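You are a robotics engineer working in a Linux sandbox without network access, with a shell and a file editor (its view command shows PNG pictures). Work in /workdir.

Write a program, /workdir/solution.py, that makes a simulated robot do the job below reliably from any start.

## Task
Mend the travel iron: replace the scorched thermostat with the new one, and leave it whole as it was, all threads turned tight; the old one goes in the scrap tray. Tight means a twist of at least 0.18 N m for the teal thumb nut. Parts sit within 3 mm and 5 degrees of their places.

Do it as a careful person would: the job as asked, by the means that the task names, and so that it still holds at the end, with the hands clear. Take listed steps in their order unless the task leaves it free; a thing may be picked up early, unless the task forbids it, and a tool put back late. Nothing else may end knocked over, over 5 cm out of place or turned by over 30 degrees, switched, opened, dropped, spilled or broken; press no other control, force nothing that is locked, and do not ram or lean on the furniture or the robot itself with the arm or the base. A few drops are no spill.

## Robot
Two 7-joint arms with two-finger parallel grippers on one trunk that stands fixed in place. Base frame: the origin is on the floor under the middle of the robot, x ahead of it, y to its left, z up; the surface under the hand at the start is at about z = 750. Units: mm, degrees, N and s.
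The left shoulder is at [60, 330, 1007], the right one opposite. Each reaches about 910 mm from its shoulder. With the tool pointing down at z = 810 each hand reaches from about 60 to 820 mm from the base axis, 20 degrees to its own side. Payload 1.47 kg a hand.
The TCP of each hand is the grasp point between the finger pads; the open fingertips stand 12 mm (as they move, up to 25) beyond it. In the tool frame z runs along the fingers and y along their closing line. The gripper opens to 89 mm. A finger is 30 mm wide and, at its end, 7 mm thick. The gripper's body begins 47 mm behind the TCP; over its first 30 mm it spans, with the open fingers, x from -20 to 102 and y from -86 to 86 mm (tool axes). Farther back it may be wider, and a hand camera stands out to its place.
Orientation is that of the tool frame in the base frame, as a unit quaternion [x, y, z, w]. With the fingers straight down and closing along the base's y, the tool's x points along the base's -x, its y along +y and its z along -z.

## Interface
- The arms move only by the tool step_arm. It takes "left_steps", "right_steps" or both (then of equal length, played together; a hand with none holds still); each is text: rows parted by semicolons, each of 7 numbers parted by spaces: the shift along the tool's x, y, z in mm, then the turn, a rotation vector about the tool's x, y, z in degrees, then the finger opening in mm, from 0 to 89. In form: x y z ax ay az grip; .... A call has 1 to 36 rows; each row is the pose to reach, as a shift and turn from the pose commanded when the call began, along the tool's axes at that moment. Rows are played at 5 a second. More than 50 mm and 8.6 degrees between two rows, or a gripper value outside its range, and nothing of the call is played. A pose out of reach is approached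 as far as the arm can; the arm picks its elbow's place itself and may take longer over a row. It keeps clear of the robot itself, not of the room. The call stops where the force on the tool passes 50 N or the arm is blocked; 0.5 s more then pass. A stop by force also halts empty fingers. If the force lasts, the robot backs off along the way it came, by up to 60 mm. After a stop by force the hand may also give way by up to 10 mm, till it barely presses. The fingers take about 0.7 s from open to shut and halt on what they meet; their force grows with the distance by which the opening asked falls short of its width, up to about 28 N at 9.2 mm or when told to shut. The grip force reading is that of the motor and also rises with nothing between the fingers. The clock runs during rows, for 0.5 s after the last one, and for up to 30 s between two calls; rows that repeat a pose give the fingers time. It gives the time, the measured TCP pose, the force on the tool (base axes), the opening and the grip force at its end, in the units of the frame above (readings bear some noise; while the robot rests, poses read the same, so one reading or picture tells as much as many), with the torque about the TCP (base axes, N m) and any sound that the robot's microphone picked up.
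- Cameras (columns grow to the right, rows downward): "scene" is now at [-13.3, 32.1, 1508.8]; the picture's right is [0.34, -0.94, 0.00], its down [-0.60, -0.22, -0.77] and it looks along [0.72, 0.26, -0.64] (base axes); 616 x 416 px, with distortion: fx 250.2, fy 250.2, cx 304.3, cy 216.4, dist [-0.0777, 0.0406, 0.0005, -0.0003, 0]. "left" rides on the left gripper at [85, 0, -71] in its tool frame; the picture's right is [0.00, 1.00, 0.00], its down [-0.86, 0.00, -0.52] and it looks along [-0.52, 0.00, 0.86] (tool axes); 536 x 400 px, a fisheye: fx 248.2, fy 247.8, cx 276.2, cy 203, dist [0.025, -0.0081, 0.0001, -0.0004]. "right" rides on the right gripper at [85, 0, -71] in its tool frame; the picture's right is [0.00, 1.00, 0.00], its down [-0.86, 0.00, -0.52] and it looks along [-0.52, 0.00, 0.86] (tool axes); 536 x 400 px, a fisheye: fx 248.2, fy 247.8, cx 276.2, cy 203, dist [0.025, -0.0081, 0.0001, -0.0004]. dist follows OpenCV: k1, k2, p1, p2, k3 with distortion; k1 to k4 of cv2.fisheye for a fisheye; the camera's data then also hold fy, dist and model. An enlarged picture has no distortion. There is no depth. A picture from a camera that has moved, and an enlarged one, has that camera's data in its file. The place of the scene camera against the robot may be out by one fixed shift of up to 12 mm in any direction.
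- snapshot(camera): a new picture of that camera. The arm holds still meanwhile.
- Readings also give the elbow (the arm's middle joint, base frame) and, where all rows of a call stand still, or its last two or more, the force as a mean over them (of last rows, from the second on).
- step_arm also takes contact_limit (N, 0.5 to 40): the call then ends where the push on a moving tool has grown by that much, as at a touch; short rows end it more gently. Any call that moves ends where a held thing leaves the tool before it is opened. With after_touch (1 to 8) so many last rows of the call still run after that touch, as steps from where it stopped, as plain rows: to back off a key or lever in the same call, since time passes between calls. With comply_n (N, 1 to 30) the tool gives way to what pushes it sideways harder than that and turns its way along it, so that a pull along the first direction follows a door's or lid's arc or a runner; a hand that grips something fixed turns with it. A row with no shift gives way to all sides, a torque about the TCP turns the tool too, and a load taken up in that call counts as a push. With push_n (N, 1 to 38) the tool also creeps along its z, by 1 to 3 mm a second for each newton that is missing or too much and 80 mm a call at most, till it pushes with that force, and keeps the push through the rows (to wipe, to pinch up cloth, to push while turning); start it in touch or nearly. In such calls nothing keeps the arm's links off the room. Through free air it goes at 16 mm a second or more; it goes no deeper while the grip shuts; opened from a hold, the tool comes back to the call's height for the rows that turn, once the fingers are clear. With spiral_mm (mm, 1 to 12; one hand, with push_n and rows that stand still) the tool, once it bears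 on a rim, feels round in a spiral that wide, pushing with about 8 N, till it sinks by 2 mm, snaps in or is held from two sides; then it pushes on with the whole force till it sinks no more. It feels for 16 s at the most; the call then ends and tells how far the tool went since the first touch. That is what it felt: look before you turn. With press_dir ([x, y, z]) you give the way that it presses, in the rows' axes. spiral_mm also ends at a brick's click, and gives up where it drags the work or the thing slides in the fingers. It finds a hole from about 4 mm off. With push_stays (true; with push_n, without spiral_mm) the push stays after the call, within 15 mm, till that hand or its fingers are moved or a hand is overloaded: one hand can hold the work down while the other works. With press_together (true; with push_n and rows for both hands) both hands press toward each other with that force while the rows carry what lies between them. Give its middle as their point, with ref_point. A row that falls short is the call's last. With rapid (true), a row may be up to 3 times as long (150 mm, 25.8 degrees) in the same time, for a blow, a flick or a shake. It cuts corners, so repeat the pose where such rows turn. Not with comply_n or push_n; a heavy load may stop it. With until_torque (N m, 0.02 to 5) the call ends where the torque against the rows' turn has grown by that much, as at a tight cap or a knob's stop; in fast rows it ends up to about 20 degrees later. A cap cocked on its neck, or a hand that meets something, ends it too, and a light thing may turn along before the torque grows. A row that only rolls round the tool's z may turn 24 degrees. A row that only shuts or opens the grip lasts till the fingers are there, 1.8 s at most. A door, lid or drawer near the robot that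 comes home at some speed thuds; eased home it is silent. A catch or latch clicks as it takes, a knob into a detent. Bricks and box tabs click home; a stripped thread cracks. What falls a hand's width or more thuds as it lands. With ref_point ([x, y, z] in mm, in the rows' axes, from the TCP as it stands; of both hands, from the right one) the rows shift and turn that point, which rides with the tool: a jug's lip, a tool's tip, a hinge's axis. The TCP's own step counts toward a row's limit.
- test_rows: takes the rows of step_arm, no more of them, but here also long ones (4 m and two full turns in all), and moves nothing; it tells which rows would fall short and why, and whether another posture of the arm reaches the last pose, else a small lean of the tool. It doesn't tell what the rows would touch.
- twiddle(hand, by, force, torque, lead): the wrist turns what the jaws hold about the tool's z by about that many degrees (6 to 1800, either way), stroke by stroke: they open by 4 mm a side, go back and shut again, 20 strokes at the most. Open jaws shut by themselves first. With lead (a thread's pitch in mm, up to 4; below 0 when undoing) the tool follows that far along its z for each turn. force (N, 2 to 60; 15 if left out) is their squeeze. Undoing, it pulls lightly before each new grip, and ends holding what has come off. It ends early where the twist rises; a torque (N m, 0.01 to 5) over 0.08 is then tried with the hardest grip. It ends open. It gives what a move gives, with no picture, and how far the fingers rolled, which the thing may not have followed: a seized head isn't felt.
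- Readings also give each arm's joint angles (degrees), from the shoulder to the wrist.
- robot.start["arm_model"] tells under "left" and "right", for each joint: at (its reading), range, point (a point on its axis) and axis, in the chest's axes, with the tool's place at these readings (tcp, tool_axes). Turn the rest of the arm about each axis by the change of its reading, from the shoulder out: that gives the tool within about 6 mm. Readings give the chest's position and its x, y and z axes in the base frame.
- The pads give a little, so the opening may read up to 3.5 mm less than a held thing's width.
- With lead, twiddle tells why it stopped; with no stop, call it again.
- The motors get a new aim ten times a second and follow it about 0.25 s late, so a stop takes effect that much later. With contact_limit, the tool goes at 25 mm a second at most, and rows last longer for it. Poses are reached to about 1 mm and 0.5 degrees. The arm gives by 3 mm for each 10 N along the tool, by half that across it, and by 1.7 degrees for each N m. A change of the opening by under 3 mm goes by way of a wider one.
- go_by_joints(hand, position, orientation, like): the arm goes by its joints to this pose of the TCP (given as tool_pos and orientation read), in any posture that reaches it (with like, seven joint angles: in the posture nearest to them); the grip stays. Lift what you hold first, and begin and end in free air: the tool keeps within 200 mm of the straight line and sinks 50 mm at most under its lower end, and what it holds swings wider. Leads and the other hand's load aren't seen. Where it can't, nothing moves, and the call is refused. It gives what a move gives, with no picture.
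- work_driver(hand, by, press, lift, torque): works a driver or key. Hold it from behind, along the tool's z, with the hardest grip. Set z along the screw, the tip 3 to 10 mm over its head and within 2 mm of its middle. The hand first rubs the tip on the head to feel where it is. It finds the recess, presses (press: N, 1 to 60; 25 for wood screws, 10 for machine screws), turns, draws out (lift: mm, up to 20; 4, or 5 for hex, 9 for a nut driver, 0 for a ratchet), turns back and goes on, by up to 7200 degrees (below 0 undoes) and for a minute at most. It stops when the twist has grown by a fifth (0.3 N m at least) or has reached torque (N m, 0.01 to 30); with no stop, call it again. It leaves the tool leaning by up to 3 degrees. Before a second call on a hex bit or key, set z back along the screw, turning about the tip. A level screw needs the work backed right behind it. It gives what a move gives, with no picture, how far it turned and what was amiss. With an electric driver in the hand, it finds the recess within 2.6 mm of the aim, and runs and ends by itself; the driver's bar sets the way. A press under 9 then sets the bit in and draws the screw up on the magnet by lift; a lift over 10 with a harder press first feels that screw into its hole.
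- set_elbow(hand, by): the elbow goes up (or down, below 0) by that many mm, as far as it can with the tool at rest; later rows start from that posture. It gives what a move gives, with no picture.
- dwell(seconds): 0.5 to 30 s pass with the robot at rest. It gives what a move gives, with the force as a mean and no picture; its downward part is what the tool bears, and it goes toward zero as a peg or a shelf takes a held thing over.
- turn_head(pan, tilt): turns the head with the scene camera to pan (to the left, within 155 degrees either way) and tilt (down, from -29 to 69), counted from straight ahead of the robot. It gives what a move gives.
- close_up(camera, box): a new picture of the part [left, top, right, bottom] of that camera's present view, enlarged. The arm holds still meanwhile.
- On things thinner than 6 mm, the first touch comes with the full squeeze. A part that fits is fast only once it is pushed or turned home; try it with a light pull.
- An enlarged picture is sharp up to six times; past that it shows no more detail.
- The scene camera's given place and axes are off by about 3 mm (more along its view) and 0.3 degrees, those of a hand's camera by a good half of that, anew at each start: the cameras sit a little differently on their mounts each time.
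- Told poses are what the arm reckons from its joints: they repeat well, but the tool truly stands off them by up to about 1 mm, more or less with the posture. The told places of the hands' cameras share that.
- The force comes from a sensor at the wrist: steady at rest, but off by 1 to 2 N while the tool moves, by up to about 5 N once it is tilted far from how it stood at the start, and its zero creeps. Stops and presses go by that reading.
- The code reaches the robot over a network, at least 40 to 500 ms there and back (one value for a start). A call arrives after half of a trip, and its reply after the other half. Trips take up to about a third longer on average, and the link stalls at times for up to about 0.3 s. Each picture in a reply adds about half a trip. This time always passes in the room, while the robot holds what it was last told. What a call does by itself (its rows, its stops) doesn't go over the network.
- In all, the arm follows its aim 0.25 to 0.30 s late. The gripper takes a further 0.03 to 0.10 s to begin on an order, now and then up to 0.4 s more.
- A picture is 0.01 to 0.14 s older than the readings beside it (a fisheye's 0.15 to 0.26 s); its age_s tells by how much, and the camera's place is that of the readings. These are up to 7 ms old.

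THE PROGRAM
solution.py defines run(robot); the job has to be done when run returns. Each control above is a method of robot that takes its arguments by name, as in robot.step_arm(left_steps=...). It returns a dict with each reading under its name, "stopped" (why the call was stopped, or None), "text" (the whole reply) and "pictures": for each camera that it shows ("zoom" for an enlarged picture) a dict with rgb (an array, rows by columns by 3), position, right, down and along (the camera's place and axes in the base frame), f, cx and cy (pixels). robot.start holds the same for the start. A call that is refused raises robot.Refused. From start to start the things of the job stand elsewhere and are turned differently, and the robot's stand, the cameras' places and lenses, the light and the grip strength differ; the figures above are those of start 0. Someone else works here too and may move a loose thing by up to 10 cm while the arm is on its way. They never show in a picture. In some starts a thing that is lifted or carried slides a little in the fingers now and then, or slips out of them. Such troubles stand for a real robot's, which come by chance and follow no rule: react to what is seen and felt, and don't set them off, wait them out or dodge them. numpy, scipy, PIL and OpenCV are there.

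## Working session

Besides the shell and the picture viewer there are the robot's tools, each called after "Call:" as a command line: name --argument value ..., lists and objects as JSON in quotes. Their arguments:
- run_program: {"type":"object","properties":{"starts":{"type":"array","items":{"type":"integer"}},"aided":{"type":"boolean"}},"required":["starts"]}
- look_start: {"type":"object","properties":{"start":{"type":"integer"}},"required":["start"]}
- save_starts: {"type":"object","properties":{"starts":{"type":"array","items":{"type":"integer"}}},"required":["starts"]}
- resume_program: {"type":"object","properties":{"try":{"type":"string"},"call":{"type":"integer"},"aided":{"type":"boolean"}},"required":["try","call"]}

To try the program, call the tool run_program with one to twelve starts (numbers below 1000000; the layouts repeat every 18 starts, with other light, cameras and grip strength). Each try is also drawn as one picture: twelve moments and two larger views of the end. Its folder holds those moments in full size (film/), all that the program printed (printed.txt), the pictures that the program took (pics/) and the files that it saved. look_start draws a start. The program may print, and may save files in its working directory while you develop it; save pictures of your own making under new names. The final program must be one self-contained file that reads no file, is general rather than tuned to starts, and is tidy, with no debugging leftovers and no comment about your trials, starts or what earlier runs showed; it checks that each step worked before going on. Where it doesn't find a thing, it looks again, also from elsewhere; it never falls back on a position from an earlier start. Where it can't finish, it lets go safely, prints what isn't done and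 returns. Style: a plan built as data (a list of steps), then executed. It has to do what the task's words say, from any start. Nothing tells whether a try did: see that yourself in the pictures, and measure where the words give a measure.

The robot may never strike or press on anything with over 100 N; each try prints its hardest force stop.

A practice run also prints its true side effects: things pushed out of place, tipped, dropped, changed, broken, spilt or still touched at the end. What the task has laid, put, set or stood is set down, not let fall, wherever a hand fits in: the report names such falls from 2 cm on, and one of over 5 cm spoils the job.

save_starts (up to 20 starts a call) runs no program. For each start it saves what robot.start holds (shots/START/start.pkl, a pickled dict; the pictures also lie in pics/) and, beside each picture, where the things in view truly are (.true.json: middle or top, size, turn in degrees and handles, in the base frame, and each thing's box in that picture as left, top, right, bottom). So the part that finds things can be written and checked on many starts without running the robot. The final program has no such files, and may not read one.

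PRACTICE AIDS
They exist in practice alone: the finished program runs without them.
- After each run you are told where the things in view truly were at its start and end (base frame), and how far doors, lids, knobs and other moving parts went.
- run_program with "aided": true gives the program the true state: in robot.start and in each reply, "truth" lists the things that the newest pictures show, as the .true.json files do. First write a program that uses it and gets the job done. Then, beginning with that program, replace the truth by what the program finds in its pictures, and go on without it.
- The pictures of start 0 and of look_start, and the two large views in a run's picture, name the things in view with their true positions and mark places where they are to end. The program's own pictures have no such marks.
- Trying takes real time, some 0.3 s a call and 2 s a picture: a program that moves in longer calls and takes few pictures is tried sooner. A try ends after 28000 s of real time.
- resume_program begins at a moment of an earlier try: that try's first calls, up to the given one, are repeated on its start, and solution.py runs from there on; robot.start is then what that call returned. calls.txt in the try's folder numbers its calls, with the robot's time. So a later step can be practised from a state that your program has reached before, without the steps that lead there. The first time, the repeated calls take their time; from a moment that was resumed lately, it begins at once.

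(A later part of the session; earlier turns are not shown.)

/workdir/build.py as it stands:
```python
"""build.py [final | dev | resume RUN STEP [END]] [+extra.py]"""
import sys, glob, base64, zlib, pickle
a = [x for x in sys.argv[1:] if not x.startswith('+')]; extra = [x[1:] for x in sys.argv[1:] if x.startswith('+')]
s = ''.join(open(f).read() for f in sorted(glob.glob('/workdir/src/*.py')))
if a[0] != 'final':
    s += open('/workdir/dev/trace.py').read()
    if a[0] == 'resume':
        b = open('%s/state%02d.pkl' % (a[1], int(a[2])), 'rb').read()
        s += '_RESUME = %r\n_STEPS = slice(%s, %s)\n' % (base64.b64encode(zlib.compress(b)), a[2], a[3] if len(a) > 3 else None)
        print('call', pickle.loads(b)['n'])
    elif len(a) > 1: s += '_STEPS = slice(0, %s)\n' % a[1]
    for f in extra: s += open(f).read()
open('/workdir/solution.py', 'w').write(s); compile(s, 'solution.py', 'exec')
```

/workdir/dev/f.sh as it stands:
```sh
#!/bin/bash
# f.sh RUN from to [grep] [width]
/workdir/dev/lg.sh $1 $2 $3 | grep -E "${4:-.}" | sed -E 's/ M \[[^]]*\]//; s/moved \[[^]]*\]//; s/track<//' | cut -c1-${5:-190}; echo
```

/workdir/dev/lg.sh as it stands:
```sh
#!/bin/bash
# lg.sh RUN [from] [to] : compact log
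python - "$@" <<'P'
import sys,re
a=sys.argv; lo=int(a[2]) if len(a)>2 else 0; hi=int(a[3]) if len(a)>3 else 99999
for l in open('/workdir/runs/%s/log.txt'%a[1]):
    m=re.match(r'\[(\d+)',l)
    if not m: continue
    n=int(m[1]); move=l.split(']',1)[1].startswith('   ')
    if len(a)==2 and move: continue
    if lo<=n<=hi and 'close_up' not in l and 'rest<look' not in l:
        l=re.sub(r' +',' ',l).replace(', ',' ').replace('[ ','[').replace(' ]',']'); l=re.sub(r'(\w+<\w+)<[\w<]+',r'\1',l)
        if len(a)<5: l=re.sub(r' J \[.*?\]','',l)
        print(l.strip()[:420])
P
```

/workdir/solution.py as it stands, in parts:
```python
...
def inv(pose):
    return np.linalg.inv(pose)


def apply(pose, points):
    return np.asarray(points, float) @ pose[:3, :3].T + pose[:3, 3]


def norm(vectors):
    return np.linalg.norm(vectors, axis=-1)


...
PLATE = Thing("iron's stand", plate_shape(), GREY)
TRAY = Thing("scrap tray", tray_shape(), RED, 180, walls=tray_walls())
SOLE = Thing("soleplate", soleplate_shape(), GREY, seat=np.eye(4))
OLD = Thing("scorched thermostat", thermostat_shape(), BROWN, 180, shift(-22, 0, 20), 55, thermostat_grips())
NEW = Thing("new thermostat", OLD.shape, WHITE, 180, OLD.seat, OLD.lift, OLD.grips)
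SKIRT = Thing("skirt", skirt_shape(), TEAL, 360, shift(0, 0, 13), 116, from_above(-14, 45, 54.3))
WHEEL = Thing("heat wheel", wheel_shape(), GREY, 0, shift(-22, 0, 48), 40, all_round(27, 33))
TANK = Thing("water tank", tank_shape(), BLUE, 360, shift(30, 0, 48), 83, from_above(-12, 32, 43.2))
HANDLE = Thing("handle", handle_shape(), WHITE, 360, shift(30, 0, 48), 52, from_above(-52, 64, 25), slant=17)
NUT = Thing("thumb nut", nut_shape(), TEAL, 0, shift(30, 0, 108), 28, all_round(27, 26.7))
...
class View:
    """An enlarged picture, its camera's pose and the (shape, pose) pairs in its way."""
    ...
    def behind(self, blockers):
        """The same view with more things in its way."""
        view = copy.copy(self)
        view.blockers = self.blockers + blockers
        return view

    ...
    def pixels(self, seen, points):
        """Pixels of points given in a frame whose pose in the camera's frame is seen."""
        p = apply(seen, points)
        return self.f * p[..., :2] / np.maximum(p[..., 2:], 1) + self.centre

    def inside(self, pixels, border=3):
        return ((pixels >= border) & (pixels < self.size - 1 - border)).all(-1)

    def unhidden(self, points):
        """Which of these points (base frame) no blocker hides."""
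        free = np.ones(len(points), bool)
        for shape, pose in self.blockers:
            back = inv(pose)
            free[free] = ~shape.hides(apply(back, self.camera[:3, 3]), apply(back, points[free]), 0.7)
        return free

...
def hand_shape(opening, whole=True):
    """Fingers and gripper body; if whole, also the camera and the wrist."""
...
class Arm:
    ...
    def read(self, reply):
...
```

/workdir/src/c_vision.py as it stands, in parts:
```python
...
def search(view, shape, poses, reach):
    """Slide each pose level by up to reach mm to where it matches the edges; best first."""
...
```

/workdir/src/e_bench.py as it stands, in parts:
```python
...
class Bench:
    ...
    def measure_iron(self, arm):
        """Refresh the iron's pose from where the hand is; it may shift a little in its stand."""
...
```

View /workdir/runs/013_start1/film.png

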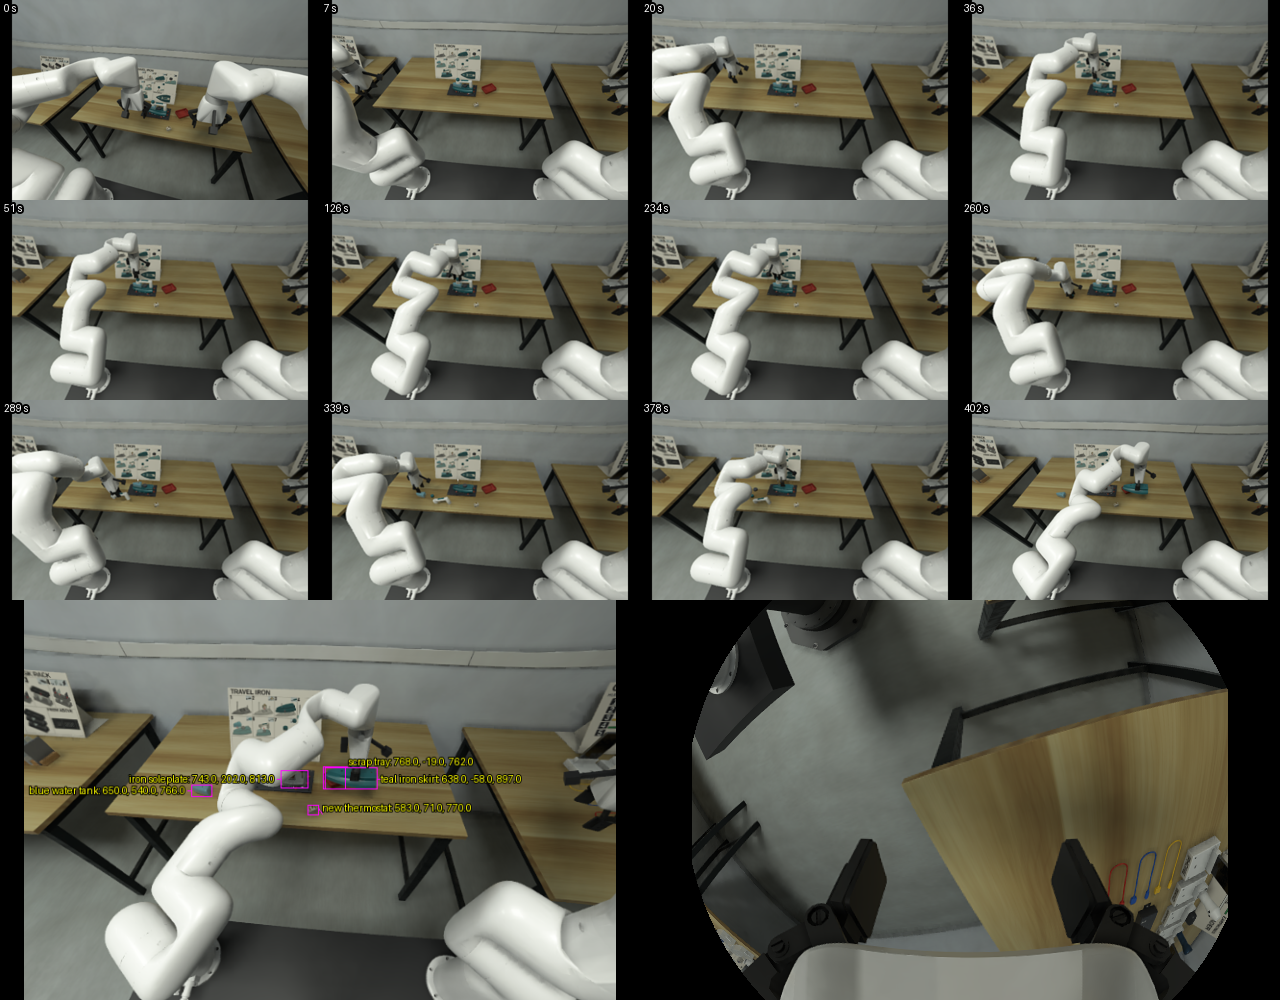

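```bash
cd /workdir && python build.py final && cp solution.py /tmp/sol.py && cat > dev/off.py <<'E'
"""offline helpers: load recorded views"""
import sys,glob,pickle,cv2,numpy as np
exec(''.join(open(f).read() for f in sorted(glob.glob('/workdir/src/*.py'))))
np.set_printoptions(precision=2,suppress=True,linewidth=200)
T={t.name:t for t in [PLATE,TRAY,SOLE,OLD,NEW,SKIRT,WHEEL,TANK,HANDLE,NUT]}
def load(f):
    d=pickle.load(open(f,'rb')); d['rgb']=cv2.imdecode(d['rgb'],1); d['n']=int(f[-8:-4])
    d['arm']=None if d['camera'][2,3]>1400 else min(d['arms'],key=lambda a:norm((d['arms'][a]['pose']@d['arms'][a]['mount']-d['camera'])[:3,3]))
    return d
def hues(rgb):
    r,g,b=np.log(np.moveaxis(cv2.GaussianBlur(rgb.astype(np.float32),(0,0),.9),2,0)+4)
    return np.dstack([r-g,b-g,g])
E
cat > /tmp/c.py <<'E'
exec(open('/workdir/dev/off.py').read())
import collections
res=collections.defaultdict(list); woods=[]
for run in sorted(glob.glob('/workdir/runs/01[23]_*')):
    ref={}; w=[]
    for f in sorted(glob.glob(run+'/v*.pkl')):
        d=load(f); h=hues(d['rgb'])
        wooden=(abs(h[...,0]-.15)<.3)&(h[...,1]<-.2)&(h[...,2]>3.5)
        if d['arm'] not in ref: ref[d['arm']]=np.median(h[wooden],0)
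        if wooden.mean()>.3 and d['arm']=='left': w.append(np.median(h[wooden],0)-ref['left'])
        if 'measure<' not in d['who'] and 'review' not in d['who']: continue
        v=View(d,d['camera'],[(hand_shape(round(d['arms'][d['arm']]['width']),False),d['arms'][d['arm']]['pose'])] if d['arm'] else [])
        n=min((k for k in d['poses'] if k not in("iron's stand",'soleplate')),key=lambda k:norm(v.pixels(inv(v.camera)@d['poses'][k],T[k].shape.middle)-v.size/2))
        if n in d['stack'] and n!=d['stack'][-1]: continue
        t=T[n]; p=d['poses'][n]
        tr=[x for k,x in d['truth'].items() if k.split()[-1]==n.split()[-1] and norm(apply(p,t.shape.middle)-x['centre'])<12]
        if not tr: n+=' ABSENT'
        v=v.behind([(T[k].walls or T[k].shape,q) for k,q in d['poses'].items() if T[k] is not t])
        pts=np.vstack([s.mean(0)+(s-s.mean(0))*k for s in t.shape.solids for k in(.2,.5,.8)])
        pts=apply(p,pts); pts=pts[v.unhidden(pts)]; px=v.pixels(inv(v.camera),pts); px=px[v.inside(px)].astype(int)
        if len(px)<5: continue
        c=h[px[:,1],px[:,0]]-ref[d['arm']]; lo,hi=np.transpose(t.colour)
        res[(n,'hand' if d['arm'] else 'scene')].append(np.r_[np.median(c,0),((c>lo)&(c<hi)).all(1).mean()])
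    woods.append(np.r_[ref['left'],ref[None],np.min(w,0),np.max(w,0)])
print(np.array(woods)[::3])
for k in sorted(res):
    a=np.array(res[k]); print(k,len(a),'min',a.min(0),'max',a.max(0))
E
python /tmp/c.py
```

```text
[[ 0.08 -0.3   4.75  0.1  -0.33  4.61 -0.04 -0.03 -0.2   0.02  0.07  0.07]
 [ 0.1  -0.34  4.79  0.14 -0.39  4.62 -0.01 -0.06 -0.32  0.04  0.02  0.01]
 [ 0.14 -0.4   4.66  0.14 -0.43  4.8  -0.01 -0.04 -0.24  0.03  0.07  0.17]
 [ 0.1  -0.35  4.71  0.1  -0.39  4.65 -0.02 -0.03 -0.15  0.03  0.07  0.18]
 [ 0.07 -0.36  4.47  0.1  -0.36  4.55 -0.01 -0.06 -0.19  0.04  0.06  0.15]
 [ 0.08 -0.34  4.76  0.1  -0.33  4.64 -0.01 -0.03 -0.2   0.02  0.05  0.17]]
('handle', 'hand') 32 min [-0.13  0.3   0.2   0.84] max [-0.11  0.36  0.63  0.87]
('handle', 'scene') 31 min [-0.12  0.34  0.4   0.91] max [-0.12  0.35  0.54  0.96]
('heat wheel', 'hand') 52 min [-0.17  0.36 -0.86  0.81] max [-0.14  0.43 -0.31  0.95]
('heat wheel', 'scene') 25 min [-0.16  0.42 -0.43  0.97] max [-0.15  0.43 -0.41  1.  ]
('new thermostat', 'hand') 30 min [-0.02 -0.86 -0.66  0.21] max [ 0.18 -0.14  0.11  0.41]
('new thermostat', 'scene') 19 min [-0.04 -0.62 -0.37  0.33] max [ 0.13  0.2  -0.18  0.48]
('new thermostat ABSENT', 'hand') 15 min [-0.15 -0.08 -0.24  0.  ] max [0.05 0.39 0.24 0.87]
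('scorched thermostat', 'hand') 30 min [ 0.15 -0.27 -1.83  0.49] max [ 0.25 -0.09 -1.11  0.88]
('scorched thermostat', 'scene') 7 min [ 0.22 -0.08 -1.26  0.89] max [ 0.22  0.08 -1.22  0.93]
('scorched thermostat ABSENT', 'hand') 1 min [-0.15  0.41 -0.46  0.  ] max [-0.15  0.41 -0.46  0.  ]
('scrap tray', 'hand') 30 min [ 0.31  0.21 -1.04  0.18] max [ 0.77  0.34 -0.19  1.  ]
('scrap tray ABSENT', 'scene') 62 min [ 0.78  0.22 -1.2   0.99] max [ 0.88  0.27 -0.71  1.  ]
('skirt', 'hand') 28 min [-0.91  0.38 -0.48  0.96] max [-0.72  0.44 -0.23  0.99]
('skirt', 'scene') 25 min [-0.84  0.43 -0.24  0.98] max [-0.8   0.44 -0.13  1.  ]
('thumb nut', 'hand') 57 min [-0.89  0.38 -0.8   0.82] max [-0.57  0.44 -0.03  1.  ]
('thumb nut', 'scene') 35 min [-0.87  0.43 -0.24  0.88] max [-0.78  0.44 -0.05  1.  ]
('thumb nut ABSENT', 'hand') 7 min [-0.12  0.31  0.01  0.  ] max [-0.11  0.32  0.55  0.01]
('water tank', 'hand') 57 min [-0.48  0.4  -0.12  0.86] max [-0.4   0.46  0.27  1.  ]
('water tank', 'scene') 28 min [-0.44  0.44  0.12  0.95] max [-0.42  0.46  0.19  1.  ]
('water tank ABSENT', 'hand') 1 min [ 0.01 -0.   -0.13  0.  ] max [ 0.01 -0.   -0.13  0.  ]
('water tank ABSENT', 'scene') 1 min [ 0.03 -0.04  0.02  0.  ] max [ 0.03 -0.04  0.02  0.  ]
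```

```bash
cd /workdir && cat > dev/qs.py <<'E'
import re,glob,collections,sys,numpy as np
best={}
for f in glob.glob('/workdir/runs/%s_*/log.txt'%sys.argv[1]):
    who=''
    for l in open(f):
        if 'close_up' in l: who=l.split()[2]; who='<'.join([w for w in who.split('<') if w not in('look','view')][:2])
        m=re.match(r'\[(\d+) \d+\] FIT (\S+) (\w+) q ([\d.]+).*?(?:ERR \[(.*?)\].*)?$',l)
        if m:
            k=(f.split('/')[-2],m[1],m[3],who); e=np.linalg.norm([float(x) for x in m[5].split()]) if m[5] else 0
            if float(m[4])>best.get(k,(0,))[0]: best[k]=(float(m[4]),e)
g=collections.defaultdict(list)
for k,(q,e) in best.items(): g[(k[3],k[2],'BAD' if e>6 else '')].append((q,k[0][9:]+':'+k[1]))
for k in sorted(g):
    v=sorted(g[k]); 
    if k[2]: print(*k,len(v),'max',v[-1])
    elif v[0][0]<float(sys.argv[2]): print(*k,len(v),'min',v[:2],'med',v[len(v)//2][0])
E
python dev/qs.py 013 0.86; cat runs/013_*/log.txt | grep 'LOWER.*False' | sed -E 's/.*LOWER (.*) False off \[ *[-0-9.]+ +[-0-9.]+ +([0-9]+).*/\1 \2/' | sort | uniq -c | awk '{printf "%s; ",$0}' | tr -s ' '; echo; grep -c 'LOWER.*False' runs/013_*/log.txt | tr '\n' ' ' | sed 's/runs\/013_//g; s/\/log.txt//g'
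```

```text
check_hold<hover skirt  19 min [(0.84, '11:167'), (0.84, '12:166')] med 0.86
check_hold<hover wheel  20 min [(0.85, '7:321'), (0.9, '12:392')] med 1.0
check_hold<pick skirt  20 min [(0.83, '15:156'), (0.83, '16:205')] med 0.87
check_hold<pick wheel  22 min [(0.85, '7:137'), (0.93, '12:132')] med 1.0
iron_views<calibrate iron  12 min [(0.56, '10:24'), (0.59, '15:23')] med 0.78
measure<grasp nut BAD 7 max (0.71, '14:165')
measure<grasp skirt  21 min [(0.82, '15:263'), (0.84, '2:288')] med 0.87
measure<grasp thermostat BAD 15 max (0.56, '8:349')
measure<set_down skirt  10 min [(0.83, '4:176'), (0.84, '2:187')] med 0.86
measure<set_in_tray tray  10 min [(0.61, '8:234'), (0.71, '16:234')] med 0.78
measure_iron<inspect iron  97 min [(0.8, '2:396'), (0.82, '10:411')] med 0.88
scene_view<spot iron  17 min [(0.12, '11:6'), (0.14, '2:6')] med 0.86
scene_view<spot tank  1 min [(0.47, '12:436')] med 0.47
scene_view<spot tank BAD 1 max (0.5, '12:437')
scene_view<spot tray  12 min [(0.8, '10:36'), (0.86, '15:35')] med 0.98
seek_in_iron<recover nut BAD 7 max (0.75, '14:204')
seek_in_iron<recover skirt BAD 1 max (0.34, '12:289')
seek_in_iron<recover tank BAD 1 max (0.41, '12:427')
seek_in_iron<recover thermostat BAD 14 max (0.57, '8:392')
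seek_in_iron<recover wheel BAD 2 max (0.4, '16:150')
spot<find tank  3 min [(0.36, '12:498'), (0.4, '12:514')] med 0.4
spot<find tank BAD 3 max (0.49, '12:444')
 2 handle 27; 5 handle 28; 2 skirt 63; 1 skirt 64; 5 thumb nut 10; 2 thumb nut 9; 4 water tank 60; 1 water tank 61; 
start1:0 start10:0 start11:5 start12:1 start13:0 start14:0 start15:3 start16:7 start2:3 start4:3 start7:0 start8:0 
```

```bash
cd /workdir && for s in 11 16 15; do dev/lg.sh 013_start$s | awk '/STEP 13/{p=1} p' | grep -E 'LOWER|FIT (check_hold|track<measure_iron|track<refresh)' | sed -E 's/track<//; s/mid \[[^]]*\]//; s/moved \[[^]]*\]//' | cut -c1-110 | awk '/nut/{p=1} p' | head -12; echo; done; grep -E "twiddle<screw" runs/013_start11/log.txt | sed -E 's/J \[[^]]*\]//; s/<[a-z<_]+//; s/\{[^}]*\}//; s/F \[.*\] w/w/' | cut -c1-150 | tail -4
```

```text
[393 664] FIT refresh nut q 1.00  yaw 89.8 tilt 0.0  ERR [0.33 -1.05 -1.28] yaw 88.0 tilt 0
[400 676] FIT check_hold<pick nut q 1.00  yaw 89.6 tilt 0.0  ERR [0.49 -0.82 -1.21] yaw 88.0 tilt 0
[405 682] FIT check_hold<hover nut q 0.39  yaw 90.8 tilt 0.6  ERR [-0.44 -0.28 9.79] yaw 76.0 tilt 2
[414 690] FIT check_hold<lower nut q 0.98  yaw 90.8 tilt 0.2  ERR [-0.36 -1.25 -1.09] yaw 76.0 tilt 3
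[414 690] LOWER thumb nut False off [0.53 -0.08 10.19 -0.1 -0.17 0.05] F [-0.3 -0.3 -0.4]
[415 692] LOWER thumb nut True off [0.77 -0.52 5.29 0.15 -0.09 0.06] F [0.4 -0.6 0.2]
[436 902] FIT measure_iron iron q 0.91  yaw 91.0 tilt 0.0  ERR [-0.39 -2.65 -0.48] yaw -89.0 tilt 0
[438 903] FIT refresh nut q 1.00  yaw 91.0 tilt 0.0  ERR [-0.94 -2.56 -1.28] yaw 33.0 tilt 0
[443 907] FIT measure_iron iron q 0.92  yaw 91.0 tilt 0.0  ERR [-0.4 -2.54 -0.48] yaw -89.0 tilt 0

[464 810] FIT refresh nut q 1.00  yaw 90.0 tilt 0.0  ERR [-0.54 0.02 -1.02] yaw 90.0 tilt 0
[471 822] FIT check_hold<pick nut q 1.00  yaw 90.0 tilt 0.0  ERR [-0.92 0.59 -1.06] yaw 90.0 tilt 0
[476 830] FIT check_hold<hover nut q 1.00  yaw 89.5 tilt 0.3  ERR [-0.73 0.78 -0.65] yaw 89.0 tilt 0
[483 837] FIT check_hold<lower nut q 1.00  yaw 89.5 tilt 0.3  ERR [-0.49 0.62 -1.62] yaw 89.0 tilt 0
[483 837] LOWER thumb nut False off [-0.15 -0.47 10.4 -0.32 0. -0.23] F [-0.4 -0.5 0.4]
[486 840] FIT check_hold<lower nut q 1.00  yaw 89.5 tilt 0.2  ERR [-0.34 0.77 -1.68] yaw 89.0 tilt 0
[486 840] LOWER thumb nut False off [0. -0.6 10.34 -0.16 0. -0.23] F [-1. -0.4 1.1]
[490 843] FIT check_hold<lower nut q 1.00  yaw 89.5 tilt 0.3  ERR [-0.89 0.8 -1.11] yaw 89.0 tilt 0
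[490 843] LOWER thumb nut False off [0.03 -0.07 9.91 -0.32 0.01 -0.23] F [-0.7 0.3 0.3]
[494 846] FIT check_hold<lower nut q 1.00  yaw 89.5 tilt 0.3  ERR [-0.69 0.73 -0.84] yaw 89.0 tilt 0
[494 846] LOWER thumb nut False off [-0.05 -0.27 10.18 -0.32 0.01 -0.23] F [-0.8 0. 0.4]
[496 849] LOWER thumb nut True off [1.12 0.42 5.38 -0.16 -0.16 -0.07] F [0. -0.6 1.2]

[385 706] FIT refresh nut q 1.00  yaw 90.1 tilt 0.0  ERR [-0.11 0.48 -0.32] yaw 86.0 tilt 0
[394 720] FIT check_hold<pick nut q 1.00  yaw 90.1 tilt 0.0  ERR [-0.38 0.35 0.12] yaw 86.0 tilt 0
[399 727] FIT check_hold<hover nut q 1.00  yaw 90.1 tilt 0.1  ERR [0.52 0.31 -0.12] yaw 86.0 tilt 0
[406 734] FIT check_hold<lower nut q 1.00  yaw 90.1 tilt 0.1  ERR [0.41 1.51 -1.11] yaw 86.0 tilt 0
[406 734] LOWER thumb nut False off [-0.14 -0.13 10.22 0.08 0.09 -0.05] F [-1. -0.2 -0.8]
[409 736] FIT check_hold<lower nut q 1.00  yaw 90.1 tilt 0.2  ERR [-0.27 1.42 -0.37] yaw 86.0 tilt 0
[409 736] LOWER thumb nut False off [-0.24 -0.47 9.95 0. 0.17 -0.05] F [0. -0.8 -0.9]
[411 739] LOWER thumb nut True off [0.73 -0.07 5.25 0. 0.01 -0.05] F [-0.1 -0.5 0.1]
[432 948] FIT measure_iron iron q 0.90  yaw 91.1 tilt 0.0  ERR [0.06 0.6 0.48] yaw -89.0 tilt 0
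[434 949] FIT refresh nut q 1.00  yaw 91.1 tilt 0.0  ERR [-0.4 -0.07 -0.32] yaw 40.0 tilt 0
[438 952] FIT measure_iron iron q 0.90  yaw 91.1 tilt 0.0  ERR [0.28 0.73 0.48] yaw -89.0 tilt 0

[424 838]   twiddle l [643.0, 230.1, 886.2] yaw 90.3 lean 0.4 w 38.8 g 0.0    ['fingers rolled: 360.0', 'strokes: 4']
[426 868]   twiddle l [643.6, 230.2, 885.2] yaw 90.5 lean 0.7 w 38.8 g 0.2    ['fingers rolled: 360.0', 'strokes: 4']
[428 883]   twiddle l [642.5, 229.8, 886.1] yaw 107.4 lean 0.2 w 38.8 g 0.1   STOP ['fingers rolled: 37.0', 'strokes: 2', 'stopped: the twist at the w
[430 896]   twiddle l [643.3, 230.6, 886.5] yaw 79.6 lean 0.6 w 40.0 g 0.0   STOP ['fingers rolled: 8.0', 'strokes: 2', 'stopped: the twist at the wri
```

```bash
cd /workdir && wc -l src/*.py && for s in 1 2 4 7 8 10 11 12 13 14 15 16; do dev/lg.sh 013_start$s | grep 'CAL' | sed -E 's/cpu.*//; s/sole.*//' | sed "s/^/$s /"; done; dev/f.sh 013_start11 0 500 'measure_iron' 140; dev/f.sh 013_start11 401 412 'FIT|HOVER' 170
```

```text
  201 src/a_geom.py
  135 src/b_shapes.py
  184 src/c_vision.py
  165 src/d_arm.py
  298 src/e_bench.py
  416 src/f_job.py
 1399 total
1 [28 36] CAL left [0.15 1.3 1.73] [-0.07 0.1 0.08] plate [743.09 201.32 749.66 -0. -0. 89.97] 
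2 [31 43] CAL left [0.43 -1.21 -0.57] [-0.22 0.01 -0.02] plate [693.08 201.31 749.09 -0. -0. 89.9] 
4 [28 42] CAL left [0.37 -1.26 2.49] [0.05 -0.04 -0.16] plate [693.18 151.82 749.52 -0. 0. 89.87] 
4 [227 522] CAL right [-0.79 0.37 1.88] [0.08 0.12 -0.18] plate [693.18 151.82 749.52 -0. 0. 89.87] 
7 [29 42] CAL left [1.27 1.55 0.65] [0.09 -0.2 -0.08] plate [593.28 201.85 749.57 -0. -0. 89.96] 
8 [33 52] CAL left [0.54 0.4 1.52] [-0.26 0.2 -0.02] plate [692.57 152.61 749.25 0. -0. 89.98] 
8 [215 527] CAL right [-0.85 0.66 -0.07] [0. 0.05 -0.04] plate [692.57 152.61 749.25 0. -0. 89.98] 
10 [31 41] CAL left [1.55 0.64 -3.28] [0.01 0.01 -0.04] plate [542.85 51.56 749.34 -0. -0. 89.99] 
11 [30 39] CAL left [0.45 0.66 0.82] [-0.13 0.03 -0.02] plate [642.73 200.22 749.02 -0. -0. 89.8] 
12 [30 39] CAL left [-1.08 -1.51 -0.41] [0.01 0.01 -0.09] plate [643.23 102.46 749. -0. -0. 89.95] 
12 [187 426] CAL right [0.35 -0.18 -0.35] [0.07 -0.06 -0.08] plate [643.23 102.46 749. -0. -0. 89.95] 
13 [29 43] CAL left [-1.65 -1.13 2.32] [0.04 0.13 0.09] plate [693.81 52.09 750.05 0. -0. 89.95] 
13 [217 510] CAL right [2.19 -0.58 -3.96] [0.13 -0.07 -0.01] plate [693.81 52.09 750.05 0. -0. 89.95] 
14 [30 37] CAL left [-1.11 0.16 -1.56] [-0.03 -0.11 -0.11] plate [543.57 201.51 750.08 -0. -0. 89.95] 
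15 [30 40] CAL left [-0.35 0.42 0.96] [0.06 -0.02 -0.09] plate [543.01 52.59 749.98 -0. -0. 90.08] 
15 [186 429] CAL right [-2.31 0.91 2.88] [0.12 0.16 -0.08] plate [543.01 52.59 749.98 -0. -0. 90.08] 
16 [28 38] CAL left [-0.85 0.52 0.39] [0.05 0.16 -0.13] plate [692.28 101.66 749.28 0. 0. 89.95] 
16 [265 534] CAL right [-2.55 -0.82 2.28] [0.03 -0.03 0.02] plate [692.28 101.66 749.28 0. 0. 89.95] 
[211 447] FIT measure_iron iron q 0.94 mid [642.7 201.34 812.52] yaw 90.9 tilt 0.0  ERR [-0.3 -1.66 -0.48] yaw -89.0 tilt 0
[240 482] FIT measure_iron iron q 0.93 mid [642.59 201.06 812.52] yaw 90.9 tilt 0.0  ERR [-0.41 -1.94 -0.48] yaw -89.0 tilt 0
[274 529] FIT measure_iron iron q 0.90 mid [642.84 200.67 812.52] yaw 91.0 tilt 0.0  ERR [-0.16 -2.33 -0.48] yaw -89.0 tilt 0
[307 568] FIT measure_iron iron q 0.88 mid [642.94 200.61 812.52] yaw 91.1 tilt 0.0  ERR [-0.06 -2.39 -0.48] yaw -89.0 tilt 0
[340 610] FIT measure_iron iron q 0.88 mid [643.17 200.38 812.52] yaw 91.1 tilt 0.0  ERR [0.17 -2.62 -0.48] yaw -89.0 tilt 0
[386 658] FIT measure_iron iron q 0.95 mid [642.96 200.2 812.52] yaw 90.7 tilt 0.0  ERR [-0.04 -2.8 -0.48] yaw -89.0 tilt 0
[436 902] FIT measure_iron iron q 0.91 mid [642.61 199.35 812.52] yaw 91.0 tilt 0.0  ERR [-0.39 -2.65 -0.48] yaw -89.0 tilt 0
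[443 907] FIT measure_iron iron q 0.92 mid [642.6 199.46 812.52] yaw 91.0 tilt 0.0  ERR [-0.4 -2.54 -0.48] yaw -89.0 tilt 0

[405 682] FIT check_hold nut q 0.46 mid [643.03 233.28 893.67] yaw 90.8 tilt 0.6  ERR [-0.97 1.28 8.67] yaw 76.0 tilt 2
[405 682] FIT check_hold nut q 0.96 mid [643.41 223.54 889.63] yaw 90.4 tilt 35.7  ERR [-0.59 -8.46 4.63] yaw 76.0 tilt 2
[405 682] FIT check_hold nut q 1.00 mid [643.45 230.23 883.16] yaw 90.8 tilt 2.6  ERR [-0.55 -1.77 -1.84] yaw 76.0 tilt 2
[405 682] FIT check_hold nut q 0.98 mid [643.39 229.55 884.27] yaw 90.8 tilt 7.8  ERR [-0.61 -2.45 -0.73] yaw 76.0 tilt 2
[405 682] FIT check_hold nut q 0.97 mid [643.41 228.86 885.25] yaw 90.8 tilt 11.3  ERR [-0.59 -3.14 0.25] yaw 76.0 tilt 2
[405 682] FIT check_hold<hover nut q 0.39 mid [643.56 231.72 894.79] yaw 90.8 tilt 0.6  ERR [-0.44 -0.28 9.79] yaw 76.0 tilt 2
[411 687] HOVER off [0.18 -0.19 28.44 -0.18 -0.09 0.05] hold [-0.42 -0.32 -38.24 -0.09 1.77 -0.21]
```

```bash
cd /workdir && cat > dev/ins.py <<'E'
import re,glob,sys,numpy as np
for f in sorted(glob.glob('/workdir/runs/%s_*/log.txt'%sys.argv[1])):
    out=[]; last=None; cur=''
    for l in open(f):
        m=re.search(r'LOWER .*?(\w+) (True|False) off \[(.*?)\]',l)
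        if m and last is not None:
            o=[float(x) for x in m[3].split()]
            cur+=(m[1][:3] if not cur else '')+('%s(%.1f,%.1f)'%('!' if m[2]=='False' else '',o[0],o[1]) if m[2]=='True' or not '!' in cur else '!')
        m=re.search(r'FIT track<measure_iron.* mid \[(.*?)\]',l)
        if m:
            p=np.array([float(x) for x in m[1].split()])
            if cur: out.append(cur+' %+.1f,%+.1f'%(p[1]-last[1],last[0]-p[0]))
            last=p; cur=''
    if out: print(f.split('/')[-2][9:],' | '.join(out))
E
python dev/ins.py 013
```

```text
10 the(0.3,0.4) +0.0,-0.2 | ski(-0.2,-0.8) -0.5,-0.7 | whe(-0.3,-0.5) +0.1,+0.1 | tan(0.4,-0.5) +0.1,-0.4 | han(-0.1,-0.1) +0.1,+0.2 | nut(-0.2,0.5) -0.6,+0.6
11 the(0.3,0.4) -0.3,+0.1 | ski(-0.6,-0.9) -0.4,-0.2 | whe(0.2,-0.1) -0.1,-0.1 | tan(-0.2,-0.4) -0.2,-0.2 | han!(-0.5,-0.4)!!!(-0.3,-0.1) -0.2,+0.2 | nut!(0.5,-0.1)(0.8,-0.5) -0.8,+0.4
12 the(0.3,-0.1) +0.7,-0.5 | ski!(0.6,-0.4)(0.2,-1.1) -0.8,-0.7 | whe(-0.1,-0.5) +0.1,+0.3
13 the(-0.3,-0.8)(-0.3,0.3) +0.4,+0.1 | ski(0.6,-1.0) +0.4,-0.7 | whe(0.5,-0.7) -0.0,+0.1 | tan(-0.6,-0.4) +0.4,-0.1 | han(0.2,-0.2) +0.3,+0.2 | nut(-0.5,0.2) +0.4,+0.1
15 the(0.1,-0.3) -0.1,-0.5 | ski(-0.2,-0.2) -0.5,+0.1 | whe(-0.4,-0.5) +0.2,-0.0 | tan!(-0.6,-0.8)(-0.8,-0.8) -0.2,-0.3 | han(0.0,-0.4) -0.2,-0.7 | nut!(-0.1,-0.1)!(0.7,-0.1) +0.0,+0.3
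16 whe(0.3,-0.3)(0.6,0.2)(0.1,-0.2) -0.1,-0.4 | the(-0.1,-0.2)(0.0,-0.4) -0.4,-0.5 | ski!(1.3,0.0)(-0.1,-1.2) -1.5,-0.2 | whe(0.2,-0.8) +0.0,+0.1 | tan!(0.1,-0.2)(0.1,-0.6) +0.2,-0.4 | han!(-0.1,-0.4)(0.2,-0.5) +0.2,-0.4 | nut!(-0.1,-0.5)!!!(1.1,0.4) +2.7,+1.3
2 the(0.4,-0.3) +0.2,-0.1 | ski(0.0,-0.3) -0.4,+0.2 | whe(0.0,-0.1) -0.1,-0.1 | tan!(-0.0,-0.1)!!(0.6,-0.3) +0.6,-0.5 | han(-0.6,0.1) -0.5,+0.1 | nut(0.1,-0.1) +0.3,+0.7
4 the(0.3,-0.5)(0.2,-0.4) +0.3,-0.3 | ski!(0.5,-0.3)(0.3,-0.6) -0.7,+0.1 | whe(-0.6,-0.7) -0.1,-0.2 | tan(-0.8,-0.2) -0.1,-0.1 | han!(0.0,-0.5)!(-0.3,-0.1) -0.1,+0.2 | nut(0.4,0.1) -0.2,+0.6
7 the(0.0,-0.4) +0.2,-0.2 | ski(0.3,-1.0) +0.1,-0.6 | whe(-0.6,-0.8) -0.1,-0.2 | tan(-0.5,-0.3) +0.2,+0.1 | han(-0.4,0.6) -0.2,+0.1 | nut(0.1,-0.0) -0.2,+0.8
```

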